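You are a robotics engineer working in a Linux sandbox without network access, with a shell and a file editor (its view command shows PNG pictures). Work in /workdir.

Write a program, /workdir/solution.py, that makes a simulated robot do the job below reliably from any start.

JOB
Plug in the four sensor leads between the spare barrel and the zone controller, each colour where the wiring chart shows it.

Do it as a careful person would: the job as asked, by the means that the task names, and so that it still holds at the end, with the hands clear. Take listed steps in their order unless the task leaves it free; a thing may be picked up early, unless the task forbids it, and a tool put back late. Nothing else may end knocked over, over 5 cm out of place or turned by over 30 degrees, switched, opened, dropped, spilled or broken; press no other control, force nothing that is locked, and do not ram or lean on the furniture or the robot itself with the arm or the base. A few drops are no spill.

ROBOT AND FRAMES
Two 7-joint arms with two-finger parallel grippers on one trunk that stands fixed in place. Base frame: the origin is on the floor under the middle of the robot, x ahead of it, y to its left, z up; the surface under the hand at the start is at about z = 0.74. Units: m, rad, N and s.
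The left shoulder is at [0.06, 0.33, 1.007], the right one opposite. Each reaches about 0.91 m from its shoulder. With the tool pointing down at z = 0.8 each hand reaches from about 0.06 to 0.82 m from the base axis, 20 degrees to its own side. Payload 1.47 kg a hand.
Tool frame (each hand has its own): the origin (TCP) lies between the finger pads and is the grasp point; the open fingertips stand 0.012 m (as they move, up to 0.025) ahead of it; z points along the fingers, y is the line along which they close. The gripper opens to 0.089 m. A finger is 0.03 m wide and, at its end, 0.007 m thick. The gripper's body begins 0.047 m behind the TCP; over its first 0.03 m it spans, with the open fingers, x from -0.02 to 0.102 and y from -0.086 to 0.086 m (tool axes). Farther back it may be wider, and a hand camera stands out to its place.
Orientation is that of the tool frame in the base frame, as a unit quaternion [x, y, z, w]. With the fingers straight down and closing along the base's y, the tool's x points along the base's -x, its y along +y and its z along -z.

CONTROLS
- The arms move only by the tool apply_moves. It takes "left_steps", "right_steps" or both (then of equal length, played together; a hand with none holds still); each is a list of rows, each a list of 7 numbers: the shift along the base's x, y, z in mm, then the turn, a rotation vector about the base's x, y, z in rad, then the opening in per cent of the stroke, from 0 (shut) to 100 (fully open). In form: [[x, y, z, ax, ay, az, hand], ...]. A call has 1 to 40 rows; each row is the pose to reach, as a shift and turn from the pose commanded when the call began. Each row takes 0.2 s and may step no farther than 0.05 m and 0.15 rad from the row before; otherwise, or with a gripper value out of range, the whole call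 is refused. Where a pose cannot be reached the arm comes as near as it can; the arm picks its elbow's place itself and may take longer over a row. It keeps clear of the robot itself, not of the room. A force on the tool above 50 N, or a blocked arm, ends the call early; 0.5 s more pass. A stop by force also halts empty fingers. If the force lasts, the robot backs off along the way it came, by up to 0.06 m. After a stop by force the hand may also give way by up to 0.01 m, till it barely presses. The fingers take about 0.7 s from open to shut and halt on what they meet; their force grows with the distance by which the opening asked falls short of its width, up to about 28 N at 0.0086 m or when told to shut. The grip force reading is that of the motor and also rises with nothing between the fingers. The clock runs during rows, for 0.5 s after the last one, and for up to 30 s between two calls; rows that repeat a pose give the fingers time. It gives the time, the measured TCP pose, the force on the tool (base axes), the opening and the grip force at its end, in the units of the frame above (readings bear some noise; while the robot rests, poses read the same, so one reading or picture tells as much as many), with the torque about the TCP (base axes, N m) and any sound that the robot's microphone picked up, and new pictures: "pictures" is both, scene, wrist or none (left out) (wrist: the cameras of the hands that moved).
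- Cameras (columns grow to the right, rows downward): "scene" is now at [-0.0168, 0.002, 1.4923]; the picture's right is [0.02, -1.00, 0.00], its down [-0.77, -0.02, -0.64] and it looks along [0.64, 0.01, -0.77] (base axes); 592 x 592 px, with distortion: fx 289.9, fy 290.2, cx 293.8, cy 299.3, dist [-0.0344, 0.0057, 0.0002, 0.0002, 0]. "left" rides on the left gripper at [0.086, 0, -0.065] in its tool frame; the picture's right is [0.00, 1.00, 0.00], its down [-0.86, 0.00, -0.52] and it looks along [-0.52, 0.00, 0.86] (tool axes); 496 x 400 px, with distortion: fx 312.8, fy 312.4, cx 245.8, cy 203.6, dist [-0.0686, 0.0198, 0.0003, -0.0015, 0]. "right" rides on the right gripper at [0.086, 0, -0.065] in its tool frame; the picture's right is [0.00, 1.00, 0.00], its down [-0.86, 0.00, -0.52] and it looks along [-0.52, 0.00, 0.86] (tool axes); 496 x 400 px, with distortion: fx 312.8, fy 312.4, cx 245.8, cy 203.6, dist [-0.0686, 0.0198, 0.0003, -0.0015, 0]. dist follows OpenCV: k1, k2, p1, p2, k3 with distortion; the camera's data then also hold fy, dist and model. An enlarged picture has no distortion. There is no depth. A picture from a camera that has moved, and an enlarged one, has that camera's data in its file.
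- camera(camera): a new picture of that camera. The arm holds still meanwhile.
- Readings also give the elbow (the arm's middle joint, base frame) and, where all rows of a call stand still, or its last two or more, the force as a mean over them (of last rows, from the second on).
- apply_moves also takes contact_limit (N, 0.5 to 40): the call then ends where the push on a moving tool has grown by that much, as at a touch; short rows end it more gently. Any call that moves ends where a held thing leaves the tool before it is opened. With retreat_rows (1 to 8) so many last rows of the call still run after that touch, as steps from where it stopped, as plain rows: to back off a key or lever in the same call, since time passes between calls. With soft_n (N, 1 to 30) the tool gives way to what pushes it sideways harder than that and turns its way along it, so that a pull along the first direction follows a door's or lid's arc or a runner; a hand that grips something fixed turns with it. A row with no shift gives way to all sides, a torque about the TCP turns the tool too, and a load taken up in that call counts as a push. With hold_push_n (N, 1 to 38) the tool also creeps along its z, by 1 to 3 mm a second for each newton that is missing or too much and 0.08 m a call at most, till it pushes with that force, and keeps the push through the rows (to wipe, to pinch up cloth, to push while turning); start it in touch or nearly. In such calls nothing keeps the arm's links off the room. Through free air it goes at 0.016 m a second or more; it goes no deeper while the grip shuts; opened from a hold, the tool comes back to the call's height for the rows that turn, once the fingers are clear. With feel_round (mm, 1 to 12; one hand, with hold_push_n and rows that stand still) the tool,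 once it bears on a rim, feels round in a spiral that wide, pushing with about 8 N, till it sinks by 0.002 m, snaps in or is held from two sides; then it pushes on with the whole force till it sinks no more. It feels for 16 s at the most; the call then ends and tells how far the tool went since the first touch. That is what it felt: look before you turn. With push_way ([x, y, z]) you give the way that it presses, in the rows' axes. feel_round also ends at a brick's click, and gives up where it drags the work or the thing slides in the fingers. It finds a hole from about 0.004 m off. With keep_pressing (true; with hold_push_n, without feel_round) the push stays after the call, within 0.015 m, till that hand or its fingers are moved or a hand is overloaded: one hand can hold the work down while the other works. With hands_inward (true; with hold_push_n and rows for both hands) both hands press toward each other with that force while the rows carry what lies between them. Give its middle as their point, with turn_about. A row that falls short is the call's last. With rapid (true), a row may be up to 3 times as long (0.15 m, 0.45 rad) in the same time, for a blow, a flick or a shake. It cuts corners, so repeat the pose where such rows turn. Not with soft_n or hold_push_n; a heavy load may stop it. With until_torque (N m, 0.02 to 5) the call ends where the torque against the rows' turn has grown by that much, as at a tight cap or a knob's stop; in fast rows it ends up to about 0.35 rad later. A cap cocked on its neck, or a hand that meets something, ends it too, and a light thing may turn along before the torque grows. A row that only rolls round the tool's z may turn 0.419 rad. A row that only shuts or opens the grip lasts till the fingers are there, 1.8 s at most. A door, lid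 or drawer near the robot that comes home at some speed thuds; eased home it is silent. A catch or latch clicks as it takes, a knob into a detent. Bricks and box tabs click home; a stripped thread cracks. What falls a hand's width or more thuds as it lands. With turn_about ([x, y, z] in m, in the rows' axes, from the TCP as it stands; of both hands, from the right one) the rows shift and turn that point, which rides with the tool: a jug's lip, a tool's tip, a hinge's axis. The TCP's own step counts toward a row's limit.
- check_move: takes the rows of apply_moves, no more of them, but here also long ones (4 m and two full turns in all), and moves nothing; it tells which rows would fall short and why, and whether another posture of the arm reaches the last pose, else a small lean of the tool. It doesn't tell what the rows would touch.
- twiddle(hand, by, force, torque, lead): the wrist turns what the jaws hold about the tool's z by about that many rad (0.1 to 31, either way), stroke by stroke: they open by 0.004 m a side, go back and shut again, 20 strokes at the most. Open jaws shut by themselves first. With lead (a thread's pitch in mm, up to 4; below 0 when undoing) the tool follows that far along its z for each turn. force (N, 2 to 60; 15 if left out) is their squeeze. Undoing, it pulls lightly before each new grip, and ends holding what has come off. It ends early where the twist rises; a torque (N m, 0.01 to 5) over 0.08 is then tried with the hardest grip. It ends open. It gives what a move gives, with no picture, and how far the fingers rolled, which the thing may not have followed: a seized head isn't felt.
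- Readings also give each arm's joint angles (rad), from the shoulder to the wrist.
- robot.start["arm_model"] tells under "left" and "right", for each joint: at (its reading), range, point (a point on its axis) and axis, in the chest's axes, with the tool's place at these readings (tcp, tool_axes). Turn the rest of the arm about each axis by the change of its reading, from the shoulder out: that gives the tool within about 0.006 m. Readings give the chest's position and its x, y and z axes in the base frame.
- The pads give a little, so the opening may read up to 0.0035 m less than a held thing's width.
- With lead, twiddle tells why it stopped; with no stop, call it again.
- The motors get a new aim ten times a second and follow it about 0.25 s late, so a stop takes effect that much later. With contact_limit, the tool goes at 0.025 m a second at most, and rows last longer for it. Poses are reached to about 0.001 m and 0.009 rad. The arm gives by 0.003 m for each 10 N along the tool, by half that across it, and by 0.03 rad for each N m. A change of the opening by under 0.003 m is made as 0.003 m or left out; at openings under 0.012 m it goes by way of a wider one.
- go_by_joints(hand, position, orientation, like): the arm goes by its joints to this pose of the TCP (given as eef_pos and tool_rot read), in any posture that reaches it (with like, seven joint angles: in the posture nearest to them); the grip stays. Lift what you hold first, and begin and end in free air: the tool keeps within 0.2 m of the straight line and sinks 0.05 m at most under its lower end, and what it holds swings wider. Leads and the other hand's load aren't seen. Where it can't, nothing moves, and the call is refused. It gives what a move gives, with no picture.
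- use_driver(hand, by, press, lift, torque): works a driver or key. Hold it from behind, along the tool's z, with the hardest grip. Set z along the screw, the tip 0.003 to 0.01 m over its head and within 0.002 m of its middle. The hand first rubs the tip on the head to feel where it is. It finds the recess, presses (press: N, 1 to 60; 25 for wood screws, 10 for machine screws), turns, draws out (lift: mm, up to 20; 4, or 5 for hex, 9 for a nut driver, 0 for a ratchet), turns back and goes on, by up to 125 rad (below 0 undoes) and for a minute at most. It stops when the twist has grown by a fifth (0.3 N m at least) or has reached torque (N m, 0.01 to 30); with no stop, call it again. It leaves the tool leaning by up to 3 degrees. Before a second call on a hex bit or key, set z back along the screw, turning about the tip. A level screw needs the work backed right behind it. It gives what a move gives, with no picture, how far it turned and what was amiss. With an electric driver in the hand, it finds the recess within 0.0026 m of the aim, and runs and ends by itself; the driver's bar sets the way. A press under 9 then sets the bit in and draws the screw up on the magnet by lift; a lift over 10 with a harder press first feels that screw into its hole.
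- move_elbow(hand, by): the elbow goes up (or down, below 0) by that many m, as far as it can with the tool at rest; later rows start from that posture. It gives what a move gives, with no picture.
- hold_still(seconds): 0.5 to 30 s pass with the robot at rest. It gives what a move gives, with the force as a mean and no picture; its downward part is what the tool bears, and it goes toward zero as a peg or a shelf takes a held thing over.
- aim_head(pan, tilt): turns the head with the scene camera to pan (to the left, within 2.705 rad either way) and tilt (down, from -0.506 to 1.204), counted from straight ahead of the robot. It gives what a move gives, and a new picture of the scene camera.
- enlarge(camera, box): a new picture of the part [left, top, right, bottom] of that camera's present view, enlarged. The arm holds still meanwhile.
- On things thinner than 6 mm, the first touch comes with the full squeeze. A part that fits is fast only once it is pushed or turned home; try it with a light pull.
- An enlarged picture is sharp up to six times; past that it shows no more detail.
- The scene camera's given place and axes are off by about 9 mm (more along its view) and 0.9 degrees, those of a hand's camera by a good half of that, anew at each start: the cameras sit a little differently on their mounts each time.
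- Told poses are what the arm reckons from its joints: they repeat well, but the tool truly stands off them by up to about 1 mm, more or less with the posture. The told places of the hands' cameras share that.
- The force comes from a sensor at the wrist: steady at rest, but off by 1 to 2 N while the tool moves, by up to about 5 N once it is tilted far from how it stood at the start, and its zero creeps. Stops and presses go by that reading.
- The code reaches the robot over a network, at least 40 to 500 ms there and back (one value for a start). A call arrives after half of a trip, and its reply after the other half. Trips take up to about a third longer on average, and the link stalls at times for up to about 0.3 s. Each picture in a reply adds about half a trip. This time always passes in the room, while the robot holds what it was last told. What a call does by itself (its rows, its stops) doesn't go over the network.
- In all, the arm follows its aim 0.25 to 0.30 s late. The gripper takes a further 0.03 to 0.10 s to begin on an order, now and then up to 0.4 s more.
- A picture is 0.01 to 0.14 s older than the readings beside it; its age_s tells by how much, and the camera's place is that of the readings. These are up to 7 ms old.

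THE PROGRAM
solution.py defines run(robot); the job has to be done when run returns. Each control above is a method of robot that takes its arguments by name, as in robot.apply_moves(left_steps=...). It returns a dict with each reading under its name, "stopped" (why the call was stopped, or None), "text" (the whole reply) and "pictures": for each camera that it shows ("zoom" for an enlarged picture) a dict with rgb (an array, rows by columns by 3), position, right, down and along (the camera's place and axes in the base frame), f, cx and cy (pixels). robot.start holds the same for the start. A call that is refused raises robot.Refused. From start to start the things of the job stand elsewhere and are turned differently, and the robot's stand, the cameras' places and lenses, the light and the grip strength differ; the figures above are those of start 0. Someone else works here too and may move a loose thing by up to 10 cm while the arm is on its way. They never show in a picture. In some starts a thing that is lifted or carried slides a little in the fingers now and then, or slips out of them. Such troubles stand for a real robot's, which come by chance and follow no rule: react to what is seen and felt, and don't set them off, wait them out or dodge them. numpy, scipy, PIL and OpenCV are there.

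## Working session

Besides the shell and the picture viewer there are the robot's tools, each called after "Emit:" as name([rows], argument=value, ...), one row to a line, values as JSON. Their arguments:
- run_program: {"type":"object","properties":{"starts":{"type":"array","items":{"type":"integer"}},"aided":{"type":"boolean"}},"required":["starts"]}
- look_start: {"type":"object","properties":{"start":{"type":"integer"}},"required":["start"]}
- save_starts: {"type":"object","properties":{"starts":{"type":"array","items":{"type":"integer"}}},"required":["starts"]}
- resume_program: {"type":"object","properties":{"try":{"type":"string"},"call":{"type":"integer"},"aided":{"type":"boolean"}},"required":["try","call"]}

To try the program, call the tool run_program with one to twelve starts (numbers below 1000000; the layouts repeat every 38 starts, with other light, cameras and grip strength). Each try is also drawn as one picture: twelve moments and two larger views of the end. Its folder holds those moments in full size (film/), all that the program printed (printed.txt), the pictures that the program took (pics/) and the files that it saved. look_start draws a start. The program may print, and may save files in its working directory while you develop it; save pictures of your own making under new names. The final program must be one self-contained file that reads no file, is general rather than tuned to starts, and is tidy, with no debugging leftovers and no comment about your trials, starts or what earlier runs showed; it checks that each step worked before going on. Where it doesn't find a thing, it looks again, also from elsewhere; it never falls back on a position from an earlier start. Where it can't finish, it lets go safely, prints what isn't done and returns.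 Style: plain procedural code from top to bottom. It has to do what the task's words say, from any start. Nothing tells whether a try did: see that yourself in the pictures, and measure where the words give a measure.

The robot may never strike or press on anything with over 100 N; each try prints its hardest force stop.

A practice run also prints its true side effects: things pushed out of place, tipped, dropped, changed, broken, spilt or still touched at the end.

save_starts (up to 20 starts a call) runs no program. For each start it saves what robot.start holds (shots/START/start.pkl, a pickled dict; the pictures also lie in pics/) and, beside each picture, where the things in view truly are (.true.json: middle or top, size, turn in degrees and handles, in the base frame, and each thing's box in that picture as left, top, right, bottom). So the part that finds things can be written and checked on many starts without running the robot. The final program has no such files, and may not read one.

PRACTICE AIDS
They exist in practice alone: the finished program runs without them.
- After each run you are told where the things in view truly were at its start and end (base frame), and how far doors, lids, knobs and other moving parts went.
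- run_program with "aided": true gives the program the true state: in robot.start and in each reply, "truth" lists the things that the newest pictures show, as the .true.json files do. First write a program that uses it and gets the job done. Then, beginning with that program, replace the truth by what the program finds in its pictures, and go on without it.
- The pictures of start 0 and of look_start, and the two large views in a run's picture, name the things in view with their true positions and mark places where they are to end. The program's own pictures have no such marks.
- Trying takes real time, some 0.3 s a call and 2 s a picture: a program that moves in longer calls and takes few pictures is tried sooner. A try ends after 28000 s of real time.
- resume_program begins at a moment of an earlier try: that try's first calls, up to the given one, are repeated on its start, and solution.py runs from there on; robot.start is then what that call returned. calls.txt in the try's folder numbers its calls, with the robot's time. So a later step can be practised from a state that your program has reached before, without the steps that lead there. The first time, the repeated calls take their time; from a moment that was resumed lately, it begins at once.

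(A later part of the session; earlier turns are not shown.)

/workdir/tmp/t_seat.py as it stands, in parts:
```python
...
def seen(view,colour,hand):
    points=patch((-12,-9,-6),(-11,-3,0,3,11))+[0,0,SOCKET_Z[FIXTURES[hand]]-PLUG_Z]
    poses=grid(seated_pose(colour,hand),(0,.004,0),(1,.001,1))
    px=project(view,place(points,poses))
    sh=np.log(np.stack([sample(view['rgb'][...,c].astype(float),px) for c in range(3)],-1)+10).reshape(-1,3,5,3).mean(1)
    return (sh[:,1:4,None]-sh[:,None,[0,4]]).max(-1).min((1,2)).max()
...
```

Emit:
run_program(starts=[12572,3012,3030,3051,3048,3042,3079,3013,3040,3057], aided=false)

```text
start 12572: the program ran to its end; ended at 910 s after 353 calls; force stops 0; side effects: none; picture: runs/050_start12572/film.png
truly, at the start (base frame, m): red sensor lead middle [0.365, 0.272, 0.742]; red sensor plug middle [0.405, 0.128, 0.746], turned -156.0 degrees; red sensor plug middle [0.445, 0.146, 0.746], turned -156.0 degrees; yellow sensor lead middle [0.471, -0.196, 0.743]; yellow sensor plug middle [0.427, -0.054, 0.746], turned -174.0 degrees; yellow sensor plug middle [0.47, -0.047, 0.746], turned -175.0 degrees; green sensor lead middle [0.515, 0.238, 0.743]; green sensor plug middle [0.555, 0.094, 0.746], turned -168.0 degrees; green sensor plug middle [0.595, 0.112, 0.746], turned 45.0 degrees; white sensor lead middle [0.552, -0.252, 0.743]; white sensor plug middle [0.545, -0.103, 0.746], turned 152.0 degrees; white sensor plug middle [0.589, -0.107, 0.746], turned 26.0 degrees; red scrap tray middle [0.475, -0.432, 0.755], turned -90.0 degrees
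truly, at the end (base frame, m): red sensor lead middle [0.585, 0.091, 0.76]; red sensor plug middle [0.648, 0.292, 0.802], turned -90.0 degrees; red sensor plug middle [0.648, -0.118, 0.778], turned -92.0 degrees; yellow sensor lead middle [0.569, 0.086, 0.759]; yellow sensor plug middle [0.648, -0.06, 0.778], turned -89.0 degrees; yellow sensor plug middle [0.648, 0.226, 0.802], turned 70.0 degrees; green sensor lead middle [0.574, -0.038, 0.776]; green sensor plug middle [0.648, 0.16, 0.802], turned 90.0 degrees; green sensor plug middle [0.648, -0.234, 0.778], turned 83.0 degrees; white sensor lead middle [0.544, -0.042, 0.766]; white sensor plug middle [0.648, -0.176, 0.778], turned -89.0 degrees; white sensor plug middle [0.648, 0.094, 0.802], turned 84.0 degrees; brass die middle [0.51, -0.617, 0.848], turned -90.0 degrees; red scrap tray middle [0.475, -0.432, 0.755], turned -90.0 degrees; knurled die nut middle [0.51, -0.617, 0.811], turned -90.0 degrees; red tape gun middle [0.539, 0.662, 0.769], turned 5.0 degrees
8 rC yC gL (EDGE) wL gL wC gC 909.3

start 3012: the program ran to its end; ended at 653 s after 304 calls; force stops 0; side effects: none; picture: runs/050_start3012/film.png
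truly, at the start (base frame, m): red sensor lead middle [0.349, 0.196, 0.74]; red sensor plug middle [0.368, 0.048, 0.746], turned -163.0 degrees; red sensor plug middle [0.41, 0.061, 0.746], turned -163.0 degrees; yellow sensor lead middle [0.409, -0.195, 0.743]; yellow sensor plug middle [0.391, -0.047, 0.746], turned 175.0 degrees; yellow sensor plug middle [0.435, -0.048, 0.746], turned 174.0 degrees; green sensor lead middle [0.588, 0.221, 0.743]; green sensor plug middle [0.491, 0.107, 0.746], turned 136.0 degrees; green sensor plug middle [0.529, 0.084, 0.746], turned -10.0 degrees; white sensor lead middle [0.614, -0.262, 0.743]; white sensor plug middle [0.567, -0.128, 0.746], turned -164.0 degrees; white sensor plug middle [0.607, -0.11, 0.746], turned 34.0 degrees
truly, at the end (base frame, m): red sensor lead middle [0.576, 0.09, 0.766]; red sensor plug middle [0.648, 0.292, 0.802], turned -91.0 degrees; red sensor plug middle [0.648, -0.118, 0.778], turned -91.0 degrees; yellow sensor lead middle [0.569, 0.077, 0.761]; yellow sensor plug middle [0.648, -0.06, 0.778], turned -89.0 degrees; yellow sensor plug middle [0.648, 0.226, 0.802], turned -84.0 degrees; green sensor lead middle [0.578, -0.035, 0.764]; green sensor plug middle [0.648, 0.16, 0.802], turned -95.0 degrees; green sensor plug middle [0.648, -0.233, 0.778], turned 90.0 degrees; white sensor lead middle [0.543, -0.025, 0.762]; white sensor plug middle [0.648, -0.176, 0.778], turned -84.0 degrees; white sensor plug middle [0.648, 0.094, 0.802], turned 88.0 degrees; brass die middle [0.51, -0.617, 0.848], turned -90.0 degrees; red scrap tray middle [0.475, -0.432, 0.755], turned -90.0 degrees; knurled die nut middle [0.51, -0.617, 0.811], turned -90.0 degrees; red tape gun middle [0.539,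 0.662, 0.769], turned 5.0 degrees
8 gC yC rC wL wC 652.7

start 3030: the program ran to its end; ended at 927 s after 386 calls; force stops 0; side effects: none; picture: runs/050_start3030/film.png
truly, at the start (base frame, m): red sensor lead middle [0.43, 0.199, 0.743]; red sensor plug middle [0.413, 0.05, 0.746], turned 123.0 degrees; red sensor plug middle [0.457, 0.052, 0.746], turned 179.0 degrees; yellow sensor lead middle [0.415, -0.193, 0.743]; yellow sensor plug middle [0.365, -0.052, 0.746], turned -172.0 degrees; yellow sensor plug middle [0.408, -0.044, 0.746], turned -173.0 degrees; green sensor lead middle [0.627, 0.118, 0.743]; green sensor plug middle [0.612, -0.03, 0.746], turned 171.0 degrees; green sensor plug middle [0.656, -0.028, 0.746], turned 24.0 degrees; white sensor lead middle [0.582, -0.168, 0.743]; white sensor plug middle [0.481, -0.06, 0.746], turned -150.0 degrees; white sensor plug middle [0.515, -0.033, 0.746], turned -166.0 degrees; red scrap tray middle [0.475, -0.482, 0.755], turned -90.0 degrees
truly, at the end (base frame, m): red sensor lead middle [0.575, 0.04, 0.761]; red sensor plug middle [0.648, 0.242, 0.802], turned -92.0 degrees; red sensor plug middle [0.648, -0.167, 0.778], turned -96.0 degrees; yellow sensor lead middle [0.535, 0.029, 0.765]; yellow sensor plug middle [0.648, -0.11, 0.777], turned -87.0 degrees; yellow sensor plug middle [0.648, 0.176, 0.802], turned 49.0 degrees; green sensor lead middle [0.571, -0.09, 0.771]; green sensor plug middle [0.648, -0.284, 0.778], turned 89.0 degrees; green sensor plug middle [0.648, 0.11, 0.802], turned 90.0 degrees; white sensor lead middle [0.569, -0.09, 0.759]; white sensor plug middle [0.648, -0.226, 0.778], turned -76.0 degrees; white sensor plug middle [0.648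, 0.044, 0.802], turned 89.0 degrees; red scrap tray middle [0.475, -0.482, 0.755], turned -90.0 degrees; brass die middle [0.51, -0.667, 0.848], turned -90.0 degrees; knurled die nut middle [0.51, -0.667, 0.811], turned -90.0 degrees; red tape gun middle [0.539, 0.612, 0.769], turned 5.0 degrees
8 wC gR gL gL gL gL gC x rC yC 926.4

start 3051: the program ran to its end; ended at 789 s after 335 calls; force stops 0; side effects: none; picture: runs/050_start3051/film.png
truly, at the start (base frame, m): red sensor lead middle [0.312, 0.24, 0.743]; red sensor plug middle [0.303, 0.091, 0.746], turned 126.0 degrees; red sensor plug middle [0.347, 0.095, 0.746], turned -178.0 degrees; yellow sensor lead middle [0.377, -0.267, 0.743]; yellow sensor plug middle [0.283, -0.151, 0.746], turned -153.0 degrees; yellow sensor plug middle [0.321, -0.129, 0.746], turned -154.0 degrees; green sensor lead middle [0.496, 0.169, 0.743]; green sensor plug middle [0.401, 0.054, 0.746], turned 136.0 degrees; green sensor plug middle [0.438, 0.031, 0.746], turned -10.0 degrees; white sensor lead middle [0.534, -0.143, 0.743]; white sensor plug middle [0.506, -0.02, 0.746], turned -151.0 degrees; white sensor plug middle [0.541, 0.006, 0.746], turned 47.0 degrees; red scrap tray middle [0.375, -0.482, 0.755], turned -90.0 degrees; empty spool middle [0.848, -0.318, 0.963], turned 93.0 degrees
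truly, at the end (base frame, m): red sensor lead middle [0.479, 0.041, 0.763]; red sensor plug middle [0.548, 0.242, 0.802], turned -90.0 degrees; red sensor plug middle [0.548, -0.167, 0.778], turned -103.0 degrees; yellow sensor lead middle [0.437, 0.034, 0.768]; yellow sensor plug middle [0.548, -0.11, 0.778], turned -90.0 degrees; yellow sensor plug middle [0.548, 0.176, 0.802], turned -82.0 degrees; green sensor lead middle [0.479, -0.085, 0.763]; green sensor plug middle [0.548, 0.11, 0.802], turned -93.0 degrees; green sensor plug middle [0.548, -0.283, 0.778], turned 90.0 degrees; white sensor lead middle [0.459, -0.057, 0.761]; white sensor plug middle [0.548, -0.226, 0.778], turned 80.0 degrees; white sensor plug middle [0.548, 0.044, 0.802], turned 88.0 degrees; red scrap tray middle [0.375, -0.482, 0.755], turned -90.0 degrees; brass die middle [0.41, -0.667, 0.848], turned -90.0 degrees; knurled die nut middle [0.41, -0.667, 0.811], turned -90.0 degrees; red tape gun middle [0.439, 0.612, 0.769], turned 5.0 degrees
8 wL (look) (take) wR wL gC rC yC wL wC 788.2

start 3048: the program ran to its end; ended at 820 s after 345 calls; force stops 0; side effects: none; picture: runs/050_start3048/film.png
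truly, at the start (base frame, m): red sensor lead middle [0.318, 0.309, 0.744]; red sensor plug middle [0.32, 0.159, 0.746], turned -171.0 degrees; red sensor plug middle [0.364, 0.168, 0.746], turned -165.0 degrees; yellow sensor lead middle [0.347, -0.171, 0.744]; yellow sensor plug middle [0.286, -0.032, 0.746], turned 16.0 degrees; yellow sensor plug middle [0.329, -0.026, 0.746], turned 16.0 degrees; green sensor lead middle [0.39, 0.301, 0.743]; green sensor plug middle [0.455, 0.166, 0.746], turned 37.0 degrees; green sensor plug middle [0.491, 0.191, 0.746], turned 115.0 degrees; white sensor lead middle [0.416, -0.111, 0.744]; white sensor plug middle [0.42, 0.037, 0.746], turned 172.0 degrees; white sensor plug middle [0.464, 0.031, 0.746], turned 167.0 degrees; red scrap tray middle [0.375, -0.382, 0.755], turned -90.0 degrees
truly, at the end (base frame, m): red sensor lead middle [0.477, 0.14, 0.76]; red sensor plug middle [0.548, 0.342, 0.802], turned -90.0 degrees; red sensor plug middle [0.548, -0.067, 0.778], turned -94.0 degrees; yellow sensor lead middle [0.439, 0.134, 0.766]; yellow sensor plug middle [0.548, 0.276, 0.801], turned -97.0 degrees; yellow sensor plug middle [0.548, -0.01, 0.778], turned 95.0 degrees; green sensor lead middle [0.461, 0.016, 0.767]; green sensor plug middle [0.548, 0.21, 0.802], turned -91.0 degrees; green sensor plug middle [0.548, -0.184, 0.778], turned 119.0 degrees; white sensor lead middle [0.455, 0.007, 0.762]; white sensor plug middle [0.548, -0.126, 0.778], turned -86.0 degrees; white sensor plug middle [0.548, 0.144, 0.802], turned 88.0 degrees; brass die middle [0.41, -0.567, 0.848], turned -90.0 degrees; knurled die nut middle [0.41, -0.567, 0.811], turned -90.0 degrees; red scrap tray middle [0.375, -0.382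, 0.755], turned -90.0 degrees; die head leaflet middle [0.599, -0.607, 0.873], turned -90.0 degrees
8 wL wC rC gL gC yL yC 819.5

start 3042: the program ran to its end; ended at 775 s after 356 calls; force stops 0; side effects: none; picture: runs/050_start3042/film.png
truly, at the start (base frame, m): red sensor lead middle [0.465, 0.255, 0.744]; red sensor plug middle [0.381, 0.132, 0.746], turned 156.0 degrees; red sensor plug middle [0.421, 0.112, 0.746], turned 148.0 degrees; yellow sensor lead middle [0.413, -0.303, 0.743]; yellow sensor plug middle [0.375, -0.158, 0.746], turned -177.0 degrees; yellow sensor plug middle [0.419, -0.154, 0.746], turned -178.0 degrees; green sensor lead middle [0.463, 0.161, 0.743]; green sensor plug middle [0.439, 0.011, 0.746], turned 166.0 degrees; green sensor plug middle [0.483, 0.016, 0.746], turned 3.0 degrees; white sensor lead middle [0.513, -0.319, 0.743]; white sensor plug middle [0.492, -0.198, 0.746], turned -153.0 degrees; white sensor plug middle [0.528, -0.173, 0.746], turned 49.0 degrees
truly, at the end (base frame, m): red sensor lead middle [0.527, 0.038, 0.764]; red sensor plug middle [0.598, 0.242, 0.802], turned -97.0 degrees; red sensor plug middle [0.598, -0.168, 0.778], turned 90.0 degrees; yellow sensor lead middle [0.496, 0.039, 0.763]; yellow sensor plug middle [0.598, -0.11, 0.778], turned -9.0 degrees; yellow sensor plug middle [0.598, 0.176, 0.802], turned 88.0 degrees; green sensor lead middle [0.523, -0.088, 0.764]; green sensor plug middle [0.598, 0.11, 0.802], turned -92.0 degrees; green sensor plug middle [0.598, -0.284, 0.778], turned 92.0 degrees; white sensor lead middle [0.501, -0.059, 0.761]; white sensor plug middle [0.598, -0.226, 0.778], turned -86.0 degrees; white sensor plug middle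 [0.598, 0.044, 0.802], turned 99.0 degrees; red scrap tray middle [0.425, -0.483, 0.755], turned -91.0 degrees; brass die middle [0.46, -0.667, 0.848], turned -90.0 degrees; knurled die nut middle [0.46, -0.667, 0.811], turned -90.0 degrees; red tape gun middle [0.489, 0.612, 0.769], turned 5.0 degrees
8 gL gC rC yC x x wL wC x 774.2

start 3079: the program ran to its end; ended at 699 s after 320 calls; force stops 0; side effects: none; picture: runs/050_start3079/film.png
truly, at the start (base frame, m): red sensor lead middle [0.293, 0.146, 0.736]; red sensor plug middle [0.32, -0.002, 0.746], turned -159.0 degrees; red sensor plug middle [0.361, 0.014, 0.746], turned -159.0 degrees; yellow sensor lead middle [0.367, -0.304, 0.743]; yellow sensor plug middle [0.342, -0.157, 0.746], turned 178.0 degrees; yellow sensor plug middle [0.385, -0.156, 0.746], turned 177.0 degrees; green sensor lead middle [0.422, 0.209, 0.743]; green sensor plug middle [0.454, 0.063, 0.746], turned -171.0 degrees; green sensor plug middle [0.495, 0.079, 0.746], turned 42.0 degrees; white sensor lead middle [0.577, -0.333, 0.743]; white sensor plug middle [0.553, -0.198, 0.746], turned -166.0 degrees; white sensor plug middle [0.594, -0.181, 0.746], turned 29.0 degrees
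truly, at the end (base frame, m): red sensor lead middle [0.523, 0.042, 0.768]; red sensor plug middle [0.598, 0.242, 0.802], turned -90.0 degrees; red sensor plug middle [0.598, -0.167, 0.778], turned -91.0 degrees; yellow sensor lead middle [0.495, 0.027, 0.758]; yellow sensor plug middle [0.598, -0.11, 0.778], turned -89.0 degrees; yellow sensor plug middle [0.598, 0.176, 0.802], turned -83.0 degrees; green sensor lead middle [0.529, -0.088, 0.763]; green sensor plug middle [0.598, 0.11, 0.802], turned -94.0 degrees; green sensor plug middle [0.598, -0.284, 0.778], turned 89.0 degrees; white sensor lead middle [0.504, -0.05, 0.767]; white sensor plug middle [0.598, -0.226, 0.778], turned 79.0 degrees; white sensor plug middle [0.598, 0.044, 0.802], turned 89.0 degrees; red scrap tray middle [0.425, -0.482, 0.755], turned -90.0 degrees; brass die middle [0.46, -0.667, 0.848], turned -90.0 degrees; knurled die nut middle [0.46, -0.667, 0.811], turned -90.0 degrees; red tape gun middle [0.489, 0.612, 0.769], turned 5.0 degrees
8 gC yC rC wL wL wC 698.9

start 3013: the program ran to its end; ended at 810 s after 366 calls; force stops 0; side effects: none; picture: runs/050_start3013/film.png
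truly, at the start (base frame, m): red sensor lead middle [0.312, 0.24, 0.743]; red sensor plug middle [0.303, 0.091, 0.746], turned 126.0 degrees; red sensor plug middle [0.347, 0.095, 0.746], turned -178.0 degrees; yellow sensor lead middle [0.377, -0.267, 0.743]; yellow sensor plug middle [0.283, -0.151, 0.746], turned -153.0 degrees; yellow sensor plug middle [0.321, -0.129, 0.746], turned -154.0 degrees; green sensor lead middle [0.496, 0.169, 0.743]; green sensor plug middle [0.401, 0.054, 0.746], turned 136.0 degrees; green sensor plug middle [0.438, 0.031, 0.746], turned -10.0 degrees; white sensor lead middle [0.534, -0.143, 0.743]; white sensor plug middle [0.506, -0.02, 0.746], turned -151.0 degrees; white sensor plug middle [0.541, 0.006, 0.746], turned 47.0 degrees
truly, at the end (base frame, m): red sensor lead middle [0.479, 0.039, 0.763]; red sensor plug middle [0.548, 0.242, 0.802], turned -90.0 degrees; red sensor plug middle [0.548, -0.167, 0.778], turned -93.0 degrees; yellow sensor lead middle [0.44, 0.03, 0.766]; yellow sensor plug middle [0.548, -0.11, 0.778], turned -90.0 degrees; yellow sensor plug middle [0.548, 0.176, 0.802], turned 85.0 degrees; green sensor lead middle [0.48, -0.085, 0.764]; green sensor plug middle [0.548, 0.11, 0.802], turned 152.0 degrees; green sensor plug middle [0.548, -0.283, 0.778], turned 91.0 degrees; white sensor lead middle [0.444, -0.054, 0.76]; white sensor plug middle [0.548, -0.226, 0.778], turned -87.0 degrees; white sensor plug middle [0.548, 0.044, 0.802], turned -84.0 degrees; red scrap tray middle [0.375, -0.482, 0.755], turned -90.0 degrees; brass die middle [0.41, -0.667, 0.848], turned -90.0 degrees; knurled die nut middle [0.41, -0.667, 0.811], turned -90.0 degrees; red tape gun middle [0.439, 0.612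, 0.769], turned 5.0 degrees
8 wL (look) (take) wL (look) (take) wR wL wL gC rC yC wL wC 809.2

start 3040: the program ran to its end; ended at 681 s after 311 calls; force stops 0; side effects: none; picture: runs/050_start3040/film.png
truly, at the start (base frame, m): red sensor lead middle [0.45, 0.225, 0.743]; red sensor plug middle [0.425, 0.077, 0.746], turned 120.0 degrees; red sensor plug middle [0.469, 0.076, 0.746], turned 176.0 degrees; yellow sensor lead middle [0.433, -0.174, 0.743]; yellow sensor plug middle [0.428, -0.025, 0.746], turned 169.0 degrees; yellow sensor plug middle [0.472, -0.03, 0.746], turned 168.0 degrees; green sensor lead middle [0.64, 0.283, 0.743]; green sensor plug middle [0.594, 0.149, 0.746], turned 117.0 degrees; green sensor plug middle [0.635, 0.131, 0.746], turned 68.0 degrees; white sensor lead middle [0.569, -0.123, 0.743]; white sensor plug middle [0.512, 0.015, 0.746], turned -177.0 degrees; white sensor plug middle [0.555, 0.026, 0.746], turned 30.0 degrees; red scrap tray middle [0.475, -0.431, 0.755], turned -90.0 degrees
truly, at the end (base frame, m): red sensor lead middle [0.576, 0.089, 0.762]; red sensor plug middle [0.648, 0.292, 0.802], turned -90.0 degrees; red sensor plug middle [0.648, -0.117, 0.778], turned -100.0 degrees; yellow sensor lead middle [0.539, 0.074, 0.762]; yellow sensor plug middle [0.648, -0.06, 0.778], turned -89.0 degrees; yellow sensor plug middle [0.648, 0.227, 0.802], turned 56.0 degrees; green sensor lead middle [0.558, -0.039, 0.766]; green sensor plug middle [0.648, 0.161, 0.802], turned -95.0 degrees; green sensor plug middle [0.648, -0.233, 0.778], turned -98.0 degrees; white sensor lead middle [0.568, -0.043, 0.762]; white sensor plug middle [0.648, -0.176, 0.778], turned -87.0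 degrees; white sensor plug middle [0.648, 0.095, 0.802], turned 89.0 degrees; brass die middle [0.51, -0.616, 0.848], turned -90.0 degrees; red scrap tray middle [0.475, -0.431, 0.755], turned -90.0 degrees; knurled die nut middle [0.51, -0.616, 0.811], turned -90.0 degrees; red tape gun middle [0.539, 0.662, 0.769], turned 5.0 degrees
8 wC rC yC gR gL gC 680.4

start 3057: the program ran to its end; ended at 838 s after 365 calls; force stops 0; side effects: none; picture: runs/050_start3057/film.png
truly, at the start (base frame, m): red sensor lead middle [0.329, 0.261, 0.743]; red sensor plug middle [0.257, 0.127, 0.746], turned 120.0 degrees; red sensor plug middle [0.299, 0.117, 0.747], turned 169.0 degrees; yellow sensor lead middle [0.27, -0.261, 0.743]; yellow sensor plug middle [0.23, -0.116, 0.747], turned -114.0 degrees; yellow sensor plug middle [0.275, -0.112, 0.747], turned -110.0 degrees; green sensor lead middle [0.335, 0.269, 0.745]; green sensor plug middle [0.376, 0.126, 0.746], turned -155.0 degrees; green sensor plug middle [0.415, 0.143, 0.746], turned -160.0 degrees; white sensor lead middle [0.302, -0.089, 0.743]; white sensor plug middle [0.359, 0.048, 0.746], turned -18.0 degrees; white sensor plug middle [0.397, 0.025, 0.746], turned 26.0 degrees
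truly, at the end (base frame, m): red sensor lead middle [0.428, 0.089, 0.762]; red sensor plug middle [0.498, 0.292, 0.802], turned -90.0 degrees; red sensor plug middle [0.498, -0.117, 0.778], turned 92.0 degrees; yellow sensor lead middle [0.391, 0.08, 0.761]; yellow sensor plug middle [0.498, -0.06, 0.778], turned -78.0 degrees; yellow sensor plug middle [0.498, 0.227, 0.802], turned 88.0 degrees; green sensor lead middle [0.423, -0.034, 0.762]; green sensor plug middle [0.498, 0.16, 0.802], turned -93.0 degrees; green sensor plug middle [0.498, -0.233, 0.778], turned 93.0 degrees; white sensor lead middle [0.406, -0.029, 0.763]; white sensor plug middle [0.498, -0.176, 0.778], turned -89.0 degrees; white sensor plug middle [0.498, 0.094, 0.802], turned -68.0 degrees; brass die middle [0.36, -0.617, 0.848], turned -90.0 degrees; knurled die nut middle [0.36, -0.617, 0.811], turned -90.0 degrees; red scrap tray middle [0.325, -0.432, 0.755], turned -90.0 degrees; red tape gun middle [0.389, 0.662, 0.769], turned 5.0 degrees
8 gL gL gC x x wL wC rC x yC 837.8
```

```bash
cd /workdir/src; cat p?_*.py > ../solution.py; cd ..; rm -rf tmp/src_051; cp -r src tmp/src_051; sha1sum solution.py tmp/cand.py; diff tmp/solution_045.py solution.py; grep -nE "open\(|pickle|truth|imwrite|print\(" solution.py; ls runs | grep -E '^04[6-9]|^05' | tr '\n' ' '
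python3 -c "
import random
r=random.Random(51); seen={13,12,18,23,27,28,34,36,37,4,0,8,26,6,11,35,32,5,10,31,17}; out=[]
while len(out)<12:
    n=r.randrange(4000,1000000)
    if n%38 not in seen: seen.add(n%38); out.append(n)
print(out,[n%38 for n in out])"
```

```text
97b07bc2b783c2644d00cf97f604e947bf3ff9c7  solution.py
97b07bc2b783c2644d00cf97f604e947bf3ff9c7  tmp/cand.py
266,267c266,268
< def colour_layers(tint, contrast):
<     """How much each cell looks like each lead, from its log colour against the whole bench and against the bench around it."""
---
> def colour_layers(tint, contrast, glare):
>     """How much each cell looks like each lead, from its log colour against the whole bench and against the bench around it.
>     Glare bleaches yellow almost to white."""
273a275,276
>     bleached = glare & (b > 0.23) & (cv2.dilate(layers["yellow"], disc(21)) > 0.7)
>     layers["yellow"][bleached], layers["white"][bleached] = 1, 0
303c306,307
<     tint, margin, lit = np.zeros(points.shape, np.float32), np.zeros(x.shape), np.zeros(x.shape, bool)
---
>     tint, margin = np.zeros(points.shape, np.float32), np.zeros(x.shape)
>     lit, glare = np.zeros((2, *x.shape), bool)
310a315
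>         glare[best] = rgb[best][:, 1] > 0.9 * view["rgb"][..., 1].max()
320c325
<     layers = colour_layers(tint, contrast)
---
>     layers = colour_layers(tint, contrast, glare)
1226:        print("Not done: the barrel, the controller or the wiring chart wasn't found; no lead is plugged in.")
1247:        print(f"Not done: the {colour} lead isn't plugged into socket {socket} of the {fixture}.")
050_start12572 050_start3012 050_start3013 050_start3030 050_start3040 050_start3042 050_start3048 050_start3051 050_start3057 050_start3079 [883220, 583117, 173803, 246639, 877043, 272265, 420681, 733744, 381719, 295185, 33721, 827844] [24, 7, 29, 19, 3, 33, 21, 2, 9, 1, 15, 14]
```

Emit:
run_program(starts=[883220,583117,173803,246639,877043,272265,420681,733744,381719,295185,33721,827844], aided=false)

```text
start 883220: the program ran to its end; ended at 856 s after 373 calls; force stops 0; side effects: none; picture: runs/051_start883220/film.png
truly, at the start (base frame, m): red sensor lead middle [0.328, 0.262, 0.743]; red sensor plug middle [0.267, 0.127, 0.746], turned 151.0 degrees; red sensor plug middle [0.298, 0.117, 0.747], turned 174.0 degrees; yellow sensor lead middle [0.33, -0.235, 0.743]; yellow sensor plug middle [0.276, -0.096, 0.746], turned -170.0 degrees; yellow sensor plug middle [0.319, -0.086, 0.746], turned -169.0 degrees; green sensor lead middle [0.403, 0.118, 0.743]; green sensor plug middle [0.475, -0.013, 0.746], turned 156.0 degrees; green sensor plug middle [0.51, 0.014, 0.746], turned 90.0 degrees; white sensor lead middle [0.297, -0.15, 0.747]; white sensor plug middle [0.341, -0.013, 0.746], turned 143.0 degrees; white sensor plug middle [0.382, -0.029, 0.746], turned 5.0 degrees
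truly, at the end (base frame, m): red sensor lead middle [0.43, 0.088, 0.763]; red sensor plug middle [0.498, 0.292, 0.802], turned -91.0 degrees; red sensor plug middle [0.498, -0.117, 0.778], turned -106.0 degrees; yellow sensor lead middle [0.385, 0.079, 0.765]; yellow sensor plug middle [0.498, -0.059, 0.778], turned -90.0 degrees; yellow sensor plug middle [0.498, 0.227, 0.802], turned 77.0 degrees; green sensor lead middle [0.413, -0.036, 0.77]; green sensor plug middle [0.498, 0.16, 0.802], turned -90.0 degrees; green sensor plug middle [0.498, -0.233, 0.778], turned 90.0 degrees; white sensor lead middle [0.4, -0.028, 0.76]; white sensor plug middle [0.498, -0.176, 0.778], turned -87.0 degrees; white sensor plug middle [0.498, 0.095, 0.802], turned 89.0 degrees; brass die middle [0.36, -0.616, 0.848], turned -90.0 degrees; knurled die nut middle [0.36, -0.616, 0.811], turned -90.0 degrees; red scrap tray middle [0.325, -0.431, 0.755], turned -90.0 degrees; red tape gun middle [0.389, 0.662, 0.769], turned 5.0 degrees

start 583117: the program ran to its end; ended at 770 s after 333 calls; force stops 0; side effects: none; picture: runs/051_start583117/film.png
truly, at the start (base frame, m): red sensor lead middle [0.252, 0.191, 0.743]; red sensor plug middle [0.262, 0.042, 0.746], turned 133.0 degrees; red sensor plug middle [0.305, 0.051, 0.746], turned -170.0 degrees; yellow sensor lead middle [0.322, -0.219, 0.744]; yellow sensor plug middle [0.271, -0.079, 0.746], turned -172.0 degrees; yellow sensor plug middle [0.313, -0.071, 0.746], turned -172.0 degrees; green sensor lead middle [0.503, 0.027, 0.743]; green sensor plug middle [0.454, -0.1, 0.746], turned 59.0 degrees; green sensor plug middle [0.49, -0.125, 0.746], turned 115.0 degrees; white sensor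 lead middle [0.337, -0.308, 0.743]; white sensor plug middle [0.355, -0.164, 0.747], turned -178.0 degrees; white sensor plug middle [0.399, -0.169, 0.746], turned -9.0 degrees; empty spool middle [0.798, -0.368, 0.963], turned 93.0 degrees
truly, at the end (base frame, m): red sensor lead middle [0.419, -0.012, 0.762]; red sensor plug middle [0.498, 0.192, 0.802], turned -90.0 degrees; red sensor plug middle [0.498, -0.218, 0.778], turned -94.0 degrees; yellow sensor lead middle [0.383, -0.023, 0.771]; yellow sensor plug middle [0.498, -0.16, 0.778], turned -90.0 degrees; yellow sensor plug middle [0.498, 0.126, 0.802], turned 76.0 degrees; green sensor lead middle [0.427, -0.14, 0.766]; green sensor plug middle [0.498, 0.06, 0.802], turned -93.0 degrees; green sensor plug middle [0.498, -0.334, 0.778], turned 91.0 degrees; white sensor lead middle [0.407, -0.156, 0.76]; white sensor plug middle [0.498, -0.276, 0.778], turned -85.0 degrees; white sensor plug middle [0.498, -0.006, 0.802], turned 89.0 degrees; red scrap tray middle [0.325, -0.532, 0.755], turned -90.0 degrees; red tape gun middle [0.389, 0.562, 0.769], turned 5.0 degrees; brass die middle [0.36, -0.717, 0.848], turned -90.0 degrees; knurled die nut middle [0.36, -0.717, 0.811], turned -90.0 degrees

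start 173803: the program ran to its end; ended at 897 s after 384 calls; force stops 0; side effects: none; picture: runs/051_start173803/film.png
truly, at the start (base frame, m): red sensor lead middle [0.381, 0.324, 0.743]; red sensor plug middle [0.397, 0.175, 0.746], turned 136.0 degrees; red sensor plug middle [0.44, 0.186, 0.746], turned -168.0 degrees; yellow sensor lead middle [0.471, -0.141, 0.743]; yellow sensor plug middle [0.382, -0.02, 0.746], turned -147.0 degrees; yellow sensor plug middle [0.42, -0.001, 0.746], turned 37.0 degrees; green sensor lead middle [0.633, 0.14, 0.743]; green sensor plug middle [0.589, -0.003, 0.746], turned 159.0 degrees; green sensor plug middle [0.632, -0.009, 0.746], turned 13.0 degrees; white sensor lead middle [0.417, -0.178, 0.744]; white sensor plug middle [0.496, -0.05, 0.747], turned -49.0 degrees; white sensor plug middle [0.53, -0.082, 0.747], turned 148.0 degrees
truly, at the end (base frame, m): red sensor lead middle [0.554, 0.135, 0.77]; red sensor plug middle [0.648, 0.342, 0.802], turned -90.0 degrees; red sensor plug middle [0.648, -0.068, 0.778], turned -91.0 degrees; yellow sensor lead middle [0.547, 0.127, 0.759]; yellow sensor plug middle [0.648, -0.01, 0.778], turned -89.0 degrees; yellow sensor plug middle [0.648, 0.276, 0.802], turned -64.0 degrees; green sensor lead middle [0.576, 0.015, 0.763]; green sensor plug middle [0.648, 0.21, 0.802], turned -93.0 degrees; green sensor plug middle [0.648, -0.184, 0.778], turned 90.0 degrees; white sensor lead middle [0.532, -0.009, 0.763]; white sensor plug middle [0.648, -0.126, 0.778], turned -89.0 degrees; white sensor plug middle [0.648, 0.144, 0.802], turned 83.0 degrees; brass die middle [0.51, -0.567, 0.848], turned -90.0 degrees; knurled die nut middle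 [0.51, -0.567, 0.811], turned -90.0 degrees; red scrap tray middle [0.475, -0.382, 0.755], turned -90.0 degrees

start 246639: the program ran to its end; ended at 695 s after 320 calls; force stops 0; side effects: none; picture: runs/051_start246639/film.png
truly, at the start (base frame, m): red sensor lead middle [0.323, 0.195, 0.743]; red sensor plug middle [0.25, 0.064, 0.746], turned 100.0 degrees; red sensor plug middle [0.291, 0.049, 0.746], turned 156.0 degrees; yellow sensor lead middle [0.239, -0.177, 0.743]; yellow sensor plug middle [0.244, -0.029, 0.746], turned 166.0 degrees; yellow sensor plug middle [0.287, -0.036, 0.746], turned 165.0 degrees; green sensor lead middle [0.468, 0.297, 0.743]; green sensor plug middle [0.429, 0.161, 0.746], turned 121.0 degrees; green sensor plug middle [0.47, 0.145, 0.746], turned 79.0 degrees; white sensor lead middle [0.384, -0.239, 0.743]; white sensor plug middle [0.349, -0.095, 0.746], turned 174.0 degrees; white sensor plug middle [0.393, -0.09, 0.746], turned 21.0 degrees; empty spool middle [0.798, -0.268, 0.963], turned 93.0 degrees; red scrap tray middle [0.325, -0.432, 0.755], turned -90.0 degrees
truly, at the end (base frame, m): red sensor lead middle [0.427, 0.089, 0.763]; red sensor plug middle [0.498, 0.292, 0.802], turned -90.0 degrees; red sensor plug middle [0.498, -0.117, 0.778], turned -92.0 degrees; yellow sensor lead middle [0.389, 0.081, 0.764]; yellow sensor plug middle [0.498, -0.06, 0.778], turned -89.0 degrees; yellow sensor plug middle [0.498, 0.226, 0.802], turned -81.0 degrees; green sensor lead middle [0.428, -0.04, 0.764]; green sensor plug middle [0.498, 0.16, 0.802], turned 129.0 degrees; green sensor plug middle [0.498, -0.233, 0.778], turned 93.0 degrees; white sensor lead middle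 [0.379, -0.046, 0.767]; white sensor plug middle [0.498, -0.176, 0.778], turned -90.0 degrees; white sensor plug middle [0.498, 0.094, 0.802], turned 84.0 degrees; brass die middle [0.36, -0.617, 0.848], turned -90.0 degrees; knurled die nut middle [0.36, -0.617, 0.811], turned -90.0 degrees; red scrap tray middle [0.325, -0.432, 0.755], turned -90.0 degrees; red tape gun middle [0.389, 0.662, 0.769], turned 5.0 degrees

start 877043: the program ran to its end; ended at 827 s after 324 calls; force stops 0; side effects: none; picture: runs/051_start877043/film.png
truly, at the start (base frame, m): red sensor lead middle [0.355, 0.337, 0.743]; red sensor plug middle [0.382, 0.19, 0.746], turned 140.0 degrees; red sensor plug middle [0.423, 0.204, 0.746], turned -164.0 degrees; yellow sensor lead middle [0.306, -0.208, 0.741]; yellow sensor plug middle [0.367, -0.071, 0.746], turned -32.0 degrees; yellow sensor plug middle [0.404, -0.095, 0.746], turned -32.0 degrees; green sensor lead middle [0.57, 0.304, 0.743]; green sensor plug middle [0.511, 0.167, 0.746], turned 153.0 degrees; green sensor plug middle [0.553, 0.156, 0.746], turned 7.0 degrees; white sensor lead middle [0.532, -0.186, 0.743]; white sensor plug middle [0.498, -0.041, 0.746], turned 174.0 degrees; white sensor plug middle [0.542, -0.037, 0.746], turned 21.0 degrees
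truly, at the end (base frame, m): red sensor lead middle [0.523, 0.137, 0.762]; red sensor plug middle [0.598, 0.342, 0.802], turned 100.0 degrees; red sensor plug middle [0.598, -0.067, 0.778], turned -95.0 degrees; yellow sensor lead middle [0.487, 0.125, 0.764]; yellow sensor plug middle [0.598, -0.009, 0.778], turned -88.0 degrees; yellow sensor plug middle [0.598, 0.277, 0.802], turned -89.0 degrees; green sensor lead middle [0.513, 0.017, 0.766]; green sensor plug middle [0.598, 0.21, 0.802], turned -99.0 degrees; green sensor plug middle [0.598, -0.183, 0.778], turned 90.0 degrees; white sensor lead middle [0.514, 0.003, 0.76]; white sensor plug middle [0.598, -0.126, 0.778], turned -85.0 degrees; white sensor plug middle [0.598, 0.145, 0.802], turned 89.0 degrees; brass die middle [0.46, -0.566, 0.848], turned -90.0 degrees; knurled die nut middle [0.46, -0.566, 0.811], turned -90.0 degrees; red scrap tray middle [0.425, -0.381, 0.755], turned -90.0 degrees; die head leaflet middle [0.649, -0.607, 0.873], turned -90.0 degrees

start 272265: the program ran to its end; ended at 736 s after 315 calls; force stops 0; side effects: none; picture: runs/051_start272265/film.png
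truly, at the start (base frame, m): red sensor lead middle [0.283, 0.175, 0.743]; red sensor plug middle [0.317, 0.03, 0.746], turned -178.0 degrees; red sensor plug middle [0.357, 0.046, 0.746], turned -162.0 degrees; yellow sensor lead middle [0.319, -0.293, 0.743]; yellow sensor plug middle [0.326, -0.145, 0.746], turned 165.0 degrees; yellow sensor plug middle [0.37, -0.153, 0.746], turned 164.0 degrees; green sensor lead middle [0.508, 0.112, 0.743]; green sensor plug middle [0.507, -0.037, 0.746], turned 176.0 degrees; green sensor plug middle [0.55, -0.031, 0.746], turned 30.0 degrees; white sensor lead middle [0.492, -0.347, 0.743]; white sensor plug middle [0.435, -0.209, 0.746], turned -177.0 degrees; white sensor plug middle [0.478, -0.198, 0.746], turned 30.0 degrees; red scrap tray middle [0.375, -0.532, 0.755], turned -90.0 degrees; brass die middle [0.41, -0.717, 0.848], turned -90.0 degrees; empty spool middle [0.848, -0.368, 0.963], turned 93.0 degrees
truly, at the end (base frame, m): red sensor lead middle [0.483, -0.01, 0.763]; red sensor plug middle [0.548, 0.192, 0.802], turned -90.0 degrees; red sensor plug middle [0.548, -0.218, 0.778], turned -94.0 degrees; yellow sensor lead middle [0.442, -0.025, 0.762]; yellow sensor plug middle [0.548, -0.16, 0.778], turned -90.0 degrees; yellow sensor plug middle [0.548, 0.126, 0.802], turned -82.0 degrees; green sensor lead middle [0.482, -0.135, 0.763]; green sensor plug middle [0.548, 0.06, 0.802], turned -90.0 degrees; green sensor plug middle [0.548, -0.333, 0.778], turned -90.0 degrees; white sensor lead middle [0.438, -0.128, 0.766]; white sensor plug middle [0.548, -0.276, 0.778], turned -90.0 degrees; white sensor plug middle [0.548, -0.006, 0.802], turned 89.0 degrees; red scrap tray middle [0.375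, -0.532, 0.755], turned -90.0 degrees; red tape gun middle [0.439, 0.562, 0.769], turned 5.0 degrees; brass die middle [0.41, -0.717, 0.848], turned -90.0 degrees; knurled die nut middle [0.41, -0.717, 0.811], turned -90.0 degrees

start 420681: the program ran to its end; ended at 677 s after 298 calls; force stops 0; side effects: none; picture: runs/051_start420681/film.png
truly, at the start (base frame, m): red sensor lead middle [0.378, 0.303, 0.743]; red sensor plug middle [0.416, 0.159, 0.746], turned -162.0 degrees; red sensor plug middle [0.456, 0.176, 0.746], turned -159.0 degrees; yellow sensor lead middle [0.39, -0.141, 0.743]; yellow sensor plug middle [0.371, 0.009, 0.746], turned 174.0 degrees; yellow sensor plug middle [0.401, 0.005, 0.746], turned 175.0 degrees; green sensor lead middle [0.53, 0.354, 0.743]; green sensor plug middle [0.551, 0.206, 0.746], turned -176.0 degrees; green sensor plug middle [0.593, 0.219, 0.746], turned 38.0 degrees; white sensor lead middle [0.461, -0.037, 0.744]; white sensor plug middle [0.517, 0.101, 0.746], turned 152.0 degrees; white sensor plug middle [0.556, 0.079, 0.746], turned 152.0 degrees
truly, at the end (base frame, m): red sensor lead middle [0.577, 0.191, 0.764]; red sensor plug middle [0.648, 0.392, 0.802], turned -90.0 degrees; red sensor plug middle [0.648, -0.018, 0.778], turned -92.0 degrees; yellow sensor lead middle [0.535, 0.179, 0.767]; yellow sensor plug middle [0.648, 0.04, 0.778], turned -90.0 degrees; yellow sensor plug middle [0.648, 0.326, 0.802], turned 1.0 degrees; green sensor lead middle [0.568, 0.066, 0.764]; green sensor plug middle [0.648, 0.26, 0.802], turned -90.0 degrees; green sensor plug middle [0.648, -0.134, 0.778], turned -91.0 degrees; white sensor lead middle [0.584, 0.055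, 0.759]; white sensor plug middle [0.648, -0.076, 0.778], turned 88.0 degrees; white sensor plug middle [0.648, 0.194, 0.802], turned -80.0 degrees; brass die middle [0.51, -0.517, 0.848], turned -90.0 degrees; knurled die nut middle [0.51, -0.517, 0.811], turned -90.0 degrees; red scrap tray middle [0.475, -0.332, 0.755], turned -90.0 degrees

start 733744: the program ran to its end; ended at 768 s after 323 calls; force stops 0; side effects: none; picture: runs/051_start733744/film.png
truly, at the start (base frame, m): red sensor lead middle [0.465, 0.255, 0.744]; red sensor plug middle [0.381, 0.132, 0.746], turned 156.0 degrees; red sensor plug middle [0.421, 0.112, 0.746], turned 148.0 degrees; yellow sensor lead middle [0.413, -0.303, 0.743]; yellow sensor plug middle [0.375, -0.158, 0.746], turned -177.0 degrees; yellow sensor plug middle [0.419, -0.154, 0.746], turned -178.0 degrees; green sensor lead middle [0.463, 0.161, 0.743]; green sensor plug middle [0.439, 0.011, 0.746], turned 166.0 degrees; green sensor plug middle [0.483, 0.016, 0.746], turned 3.0 degrees; white sensor lead middle [0.513, -0.319, 0.743]; white sensor plug middle [0.492, -0.198, 0.746], turned -153.0 degrees; white sensor plug middle [0.528, -0.173, 0.746], turned 49.0 degrees
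truly, at the end (base frame, m): red sensor lead middle [0.526, 0.038, 0.763]; red sensor plug middle [0.598, 0.242, 0.802], turned -95.0 degrees; red sensor plug middle [0.598, -0.168, 0.778], turned 91.0 degrees; yellow sensor lead middle [0.497, 0.036, 0.762]; yellow sensor plug middle [0.598, -0.11, 0.778], turned 83.0 degrees; yellow sensor plug middle [0.598, 0.176, 0.802], turned 89.0 degrees; green sensor lead middle [0.521, -0.089, 0.765]; green sensor plug middle [0.598, 0.11, 0.802], turned -93.0 degrees; green sensor plug middle [0.598, -0.284, 0.778], turned 90.0 degrees; white sensor lead middle [0.492, -0.056, 0.761]; white sensor plug middle [0.598, -0.226, 0.778], turned -90.0 degrees; white sensor plug middle [0.598, 0.044, 0.802], turned -61.0 degrees; red scrap tray middle [0.424, -0.484, 0.755], turned -92.0 degrees; brass die middle [0.46, -0.667, 0.848], turned -90.0 degrees; knurled die nut middle [0.46, -0.667, 0.811], turned -90.0 degrees; red tape gun middle [0.489, 0.612, 0.769], turned 5.0 degrees

start 381719: the program ran to its end; ended at 765 s after 315 calls; force stops 0; side effects: none; picture: runs/051_start381719/film.png
truly, at the start (base frame, m): red sensor lead middle [0.369, 0.202, 0.743]; red sensor plug middle [0.364, 0.052, 0.746], turned 128.0 degrees; red sensor plug middle [0.408, 0.058, 0.746], turned -176.0 degrees; yellow sensor lead middle [0.371, -0.179, 0.743]; yellow sensor plug middle [0.341, -0.034, 0.746], turned 180.0 degrees; yellow sensor plug middle [0.385, -0.031, 0.746], turned 179.0 degrees; green sensor lead middle [0.512, 0.255, 0.743]; green sensor plug middle [0.518, 0.106, 0.746], turned 179.0 degrees; green sensor plug middle [0.562, 0.114, 0.746], turned 32.0 degrees; white sensor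 lead middle [0.561, -0.132, 0.743]; white sensor plug middle [0.572, 0.013, 0.746], turned 158.0 degrees; white sensor plug middle [0.594, 0.014, 0.746], turned 62.0 degrees
truly, at the end (base frame, m): red sensor lead middle [0.531, 0.089, 0.761]; red sensor plug middle [0.598, 0.292, 0.802], turned -90.0 degrees; red sensor plug middle [0.598, -0.117, 0.778], turned -93.0 degrees; yellow sensor lead middle [0.513, 0.077, 0.76]; yellow sensor plug middle [0.598, -0.06, 0.778], turned -89.0 degrees; yellow sensor plug middle [0.598, 0.227, 0.802], turned -86.0 degrees; green sensor lead middle [0.51, -0.034, 0.772]; green sensor plug middle [0.598, 0.161, 0.802], turned -91.0 degrees; green sensor plug middle [0.598, -0.233, 0.778], turned -92.0 degrees; white sensor lead middle [0.501, -0.059, 0.767]; white sensor plug middle [0.598, -0.176, 0.778], turned -90.0 degrees; white sensor plug middle [0.598, 0.095, 0.802], turned 87.0 degrees; brass die middle [0.46, -0.616, 0.848], turned -90.0 degrees; knurled die nut middle [0.46, -0.616, 0.811], turned -90.0 degrees; red scrap tray middle [0.425, -0.431, 0.755], turned -90.0 degrees; red tape gun middle [0.489, 0.662, 0.769], turned 5.0 degrees

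start 295185: the program ran to its end; ended at 696 s after 315 calls; force stops 0; side effects: none; picture: runs/051_start295185/film.png
truly, at the start (base frame, m): red sensor lead middle [0.293, 0.146, 0.736]; red sensor plug middle [0.32, -0.001, 0.746], turned -159.0 degrees; red sensor plug middle [0.361, 0.014, 0.746], turned -159.0 degrees; yellow sensor lead middle [0.367, -0.303, 0.743]; yellow sensor plug middle [0.342, -0.157, 0.746], turned 178.0 degrees; yellow sensor plug middle [0.386, -0.155, 0.746], turned 177.0 degrees; green sensor lead middle [0.422, 0.209, 0.743]; green sensor plug middle [0.454, 0.063, 0.746], turned -171.0 degrees; green sensor plug middle [0.495, 0.079, 0.746], turned 42.0 degrees; white sensor lead middle [0.577, -0.332, 0.743]; white sensor plug middle [0.553, -0.198, 0.746], turned -166.0 degrees; white sensor plug middle [0.594, -0.181, 0.746], turned 29.0 degrees
truly, at the end (base frame, m): red sensor lead middle [0.513, 0.039, 0.763]; red sensor plug middle [0.598, 0.242, 0.802], turned -90.0 degrees; red sensor plug middle [0.597, -0.167, 0.778], turned -91.0 degrees; yellow sensor lead middle [0.501, 0.024, 0.761]; yellow sensor plug middle [0.598, -0.11, 0.778], turned -89.0 degrees; yellow sensor plug middle [0.598, 0.177, 0.802], turned 45.0 degrees; green sensor lead middle [0.528, -0.087, 0.763]; green sensor plug middle [0.598, 0.11, 0.802], turned -96.0 degrees; green sensor plug middle [0.598, -0.283, 0.778], turned 91.0 degrees; white sensor lead middle [0.494, -0.067, 0.771]; white sensor plug middle [0.598, -0.226, 0.778], turned -90.0 degrees; white sensor plug middle [0.598, 0.045, 0.802], turned 89.0 degrees; red scrap tray middle [0.425, -0.481, 0.755], turned -90.0 degrees; brass die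 middle [0.46, -0.666, 0.848], turned -90.0 degrees; knurled die nut middle [0.46, -0.666, 0.811], turned -90.0 degrees; red tape gun middle [0.489, 0.612, 0.769], turned 5.0 degrees

start 33721: the program ran to its end; ended at 956 s after 391 calls; force stops 0; side effects: none; picture: runs/051_start33721/film.png
truly, at the start (base frame, m): red sensor lead middle [0.367, 0.229, 0.743]; red sensor plug middle [0.302, 0.094, 0.746], turned 104.0 degrees; red sensor plug middle [0.344, 0.081, 0.746], turned 159.0 degrees; yellow sensor lead middle [0.418, -0.276, 0.743]; yellow sensor plug middle [0.327, -0.157, 0.746], turned -155.0 degrees; yellow sensor plug middle [0.366, -0.136, 0.746], turned -156.0 degrees; green sensor lead middle [0.478, 0.236, 0.743]; green sensor plug middle [0.467, 0.087, 0.746], turned 172.0 degrees; green sensor plug middle [0.511, 0.09, 0.746], turned 26.0 degrees; white sensor lead middle [0.473, -0.045, 0.744]; white sensor plug middle [0.517, -0.009, 0.746], turned 30.0 degrees; white sensor plug middle [0.557, 0.013, 0.746], turned -157.0 degrees; red scrap tray middle [0.375, -0.432, 0.755], turned -90.0 degrees
truly, at the end (base frame, m): red sensor lead middle [0.479, 0.09, 0.764]; red sensor plug middle [0.548, 0.292, 0.802], turned -90.0 degrees; red sensor plug middle [0.548, -0.117, 0.778], turned -95.0 degrees; yellow sensor lead middle [0.44, 0.085, 0.762]; yellow sensor plug middle [0.548, -0.06, 0.778], turned -75.0 degrees; yellow sensor plug middle [0.548, 0.226, 0.802], turned 90.0 degrees; green sensor lead middle [0.477, -0.036, 0.761]; green sensor plug middle [0.548, 0.16, 0.802], turned -94.0 degrees; green sensor plug middle [0.548, -0.234, 0.778], turned 91.0 degrees; white sensor lead middle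 [0.498, -0.008, 0.775]; white sensor plug middle [0.548, 0.094, 0.802], turned -89.0 degrees; white sensor plug middle [0.548, -0.176, 0.778], turned 89.0 degrees; brass die middle [0.41, -0.617, 0.848], turned -90.0 degrees; knurled die nut middle [0.41, -0.617, 0.811], turned -90.0 degrees; red scrap tray middle [0.375, -0.432, 0.755], turned -90.0 degrees; red tape gun middle [0.439, 0.662, 0.769], turned 5.0 degrees

start 827844: the program ran to its end; ended at 714 s after 323 calls; force stops 0; side effects: none; picture: runs/051_start827844/film.png
truly, at the start (base frame, m): red sensor lead middle [0.36, 0.262, 0.743]; red sensor plug middle [0.294, 0.128, 0.746], turned 103.0 degrees; red sensor plug middle [0.335, 0.114, 0.746], turned 159.0 degrees; yellow sensor lead middle [0.311, -0.136, 0.743]; yellow sensor plug middle [0.326, 0.012, 0.746], turned 162.0 degrees; yellow sensor plug middle [0.369, 0.002, 0.746], turned 161.0 degrees; green sensor lead middle [0.529, 0.315, 0.743]; green sensor plug middle [0.471, 0.178, 0.746], turned -9.0 degrees; green sensor plug middle [0.513, 0.165, 0.746], turned 35.0 degrees; white sensor lead middle [0.432, -0.105, 0.743]; white sensor plug middle [0.474, 0.038, 0.746], turned 144.0 degrees; white sensor plug middle [0.513, 0.019, 0.746], turned -9.0 degrees; red scrap tray middle [0.375, -0.382, 0.755], turned -90.0 degrees
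truly, at the end (base frame, m): red sensor lead middle [0.482, 0.14, 0.764]; red sensor plug middle [0.548, 0.342, 0.802], turned -90.0 degrees; red sensor plug middle [0.548, -0.067, 0.778], turned -95.0 degrees; yellow sensor lead middle [0.439, 0.131, 0.765]; yellow sensor plug middle [0.548, -0.01, 0.778], turned -88.0 degrees; yellow sensor plug middle [0.548, 0.276, 0.802], turned -80.0 degrees; green sensor lead middle [0.473, 0.016, 0.763]; green sensor plug middle [0.548, 0.21, 0.802], turned -92.0 degrees; green sensor plug middle [0.548, -0.183, 0.778], turned 91.0 degrees; white sensor lead middle [0.429, 0.004, 0.767]; white sensor plug middle [0.548, -0.126, 0.778], turned -88.0 degrees; white sensor plug middle [0.548, 0.144, 0.802], turned -70.0 degrees; brass die middle [0.41, -0.567, 0.848], turned -90.0 degrees; knurled die nut middle [0.41, -0.567, 0.811], turned -90.0 degrees; red scrap tray middle [0.375, -0.382, 0.755], turned -90.0 degrees; die head leaflet middle [0.599, -0.607, 0.873], turned -90.0 degrees
```

```bash
cd /workdir; sha1sum solution.py runs/051_start33721/solution.py; cat runs/051_*/printed.txt | wc -c; python3 - <<'E'
import glob, os
from PIL import Image, ImageDraw
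for d in sorted(glob.glob('runs/051_*')): print(d, len(glob.glob(d+'/pics/*_zoom.png')), len(glob.glob(d+'/film/*')))
W,H=520,262; ds=[d for d in sorted(glob.glob('runs/051_*')) if glob.glob(d+'/pics/*_zoom.png')]
sheet=Image.new('RGB',(W*3,H*((len(ds)+2)//3)))
for i,d in enumerate(ds):
    z=sorted(glob.glob(d+'/pics/*_zoom.png'),key=lambda f:int(os.path.basename(f).split('_')[0]))
    for k,f in enumerate((z[-1],z[-2])):
        im=Image.open(f).convert('RGB').resize((W//2-2,H-4)); sheet.paste(im,((i%3)*W+k*(W//2-2),(i//3)*H))
    ImageDraw.Draw(sheet).text(((i%3)*W+4,(i//3)*H+H-18),d.split('start')[1],fill=(255,255,0))
sheet.save('tmp/v051.png')
E
```

```text
97b07bc2b783c2644d00cf97f604e947bf3ff9c7  solution.py
97b07bc2b783c2644d00cf97f604e947bf3ff9c7  runs/051_start33721/solution.py
0
runs/051_start173803 29 12
runs/051_start246639 19 12
runs/051_start272265 19 12
runs/051_start295185 15 12
runs/051_start33721 33 12
runs/051_start381719 19 12
runs/051_start420681 15 12
runs/051_start583117 23 12
runs/051_start733744 19 12
runs/051_start827844 21 12
runs/051_start877043 21 12
runs/051_start883220 27 12
```

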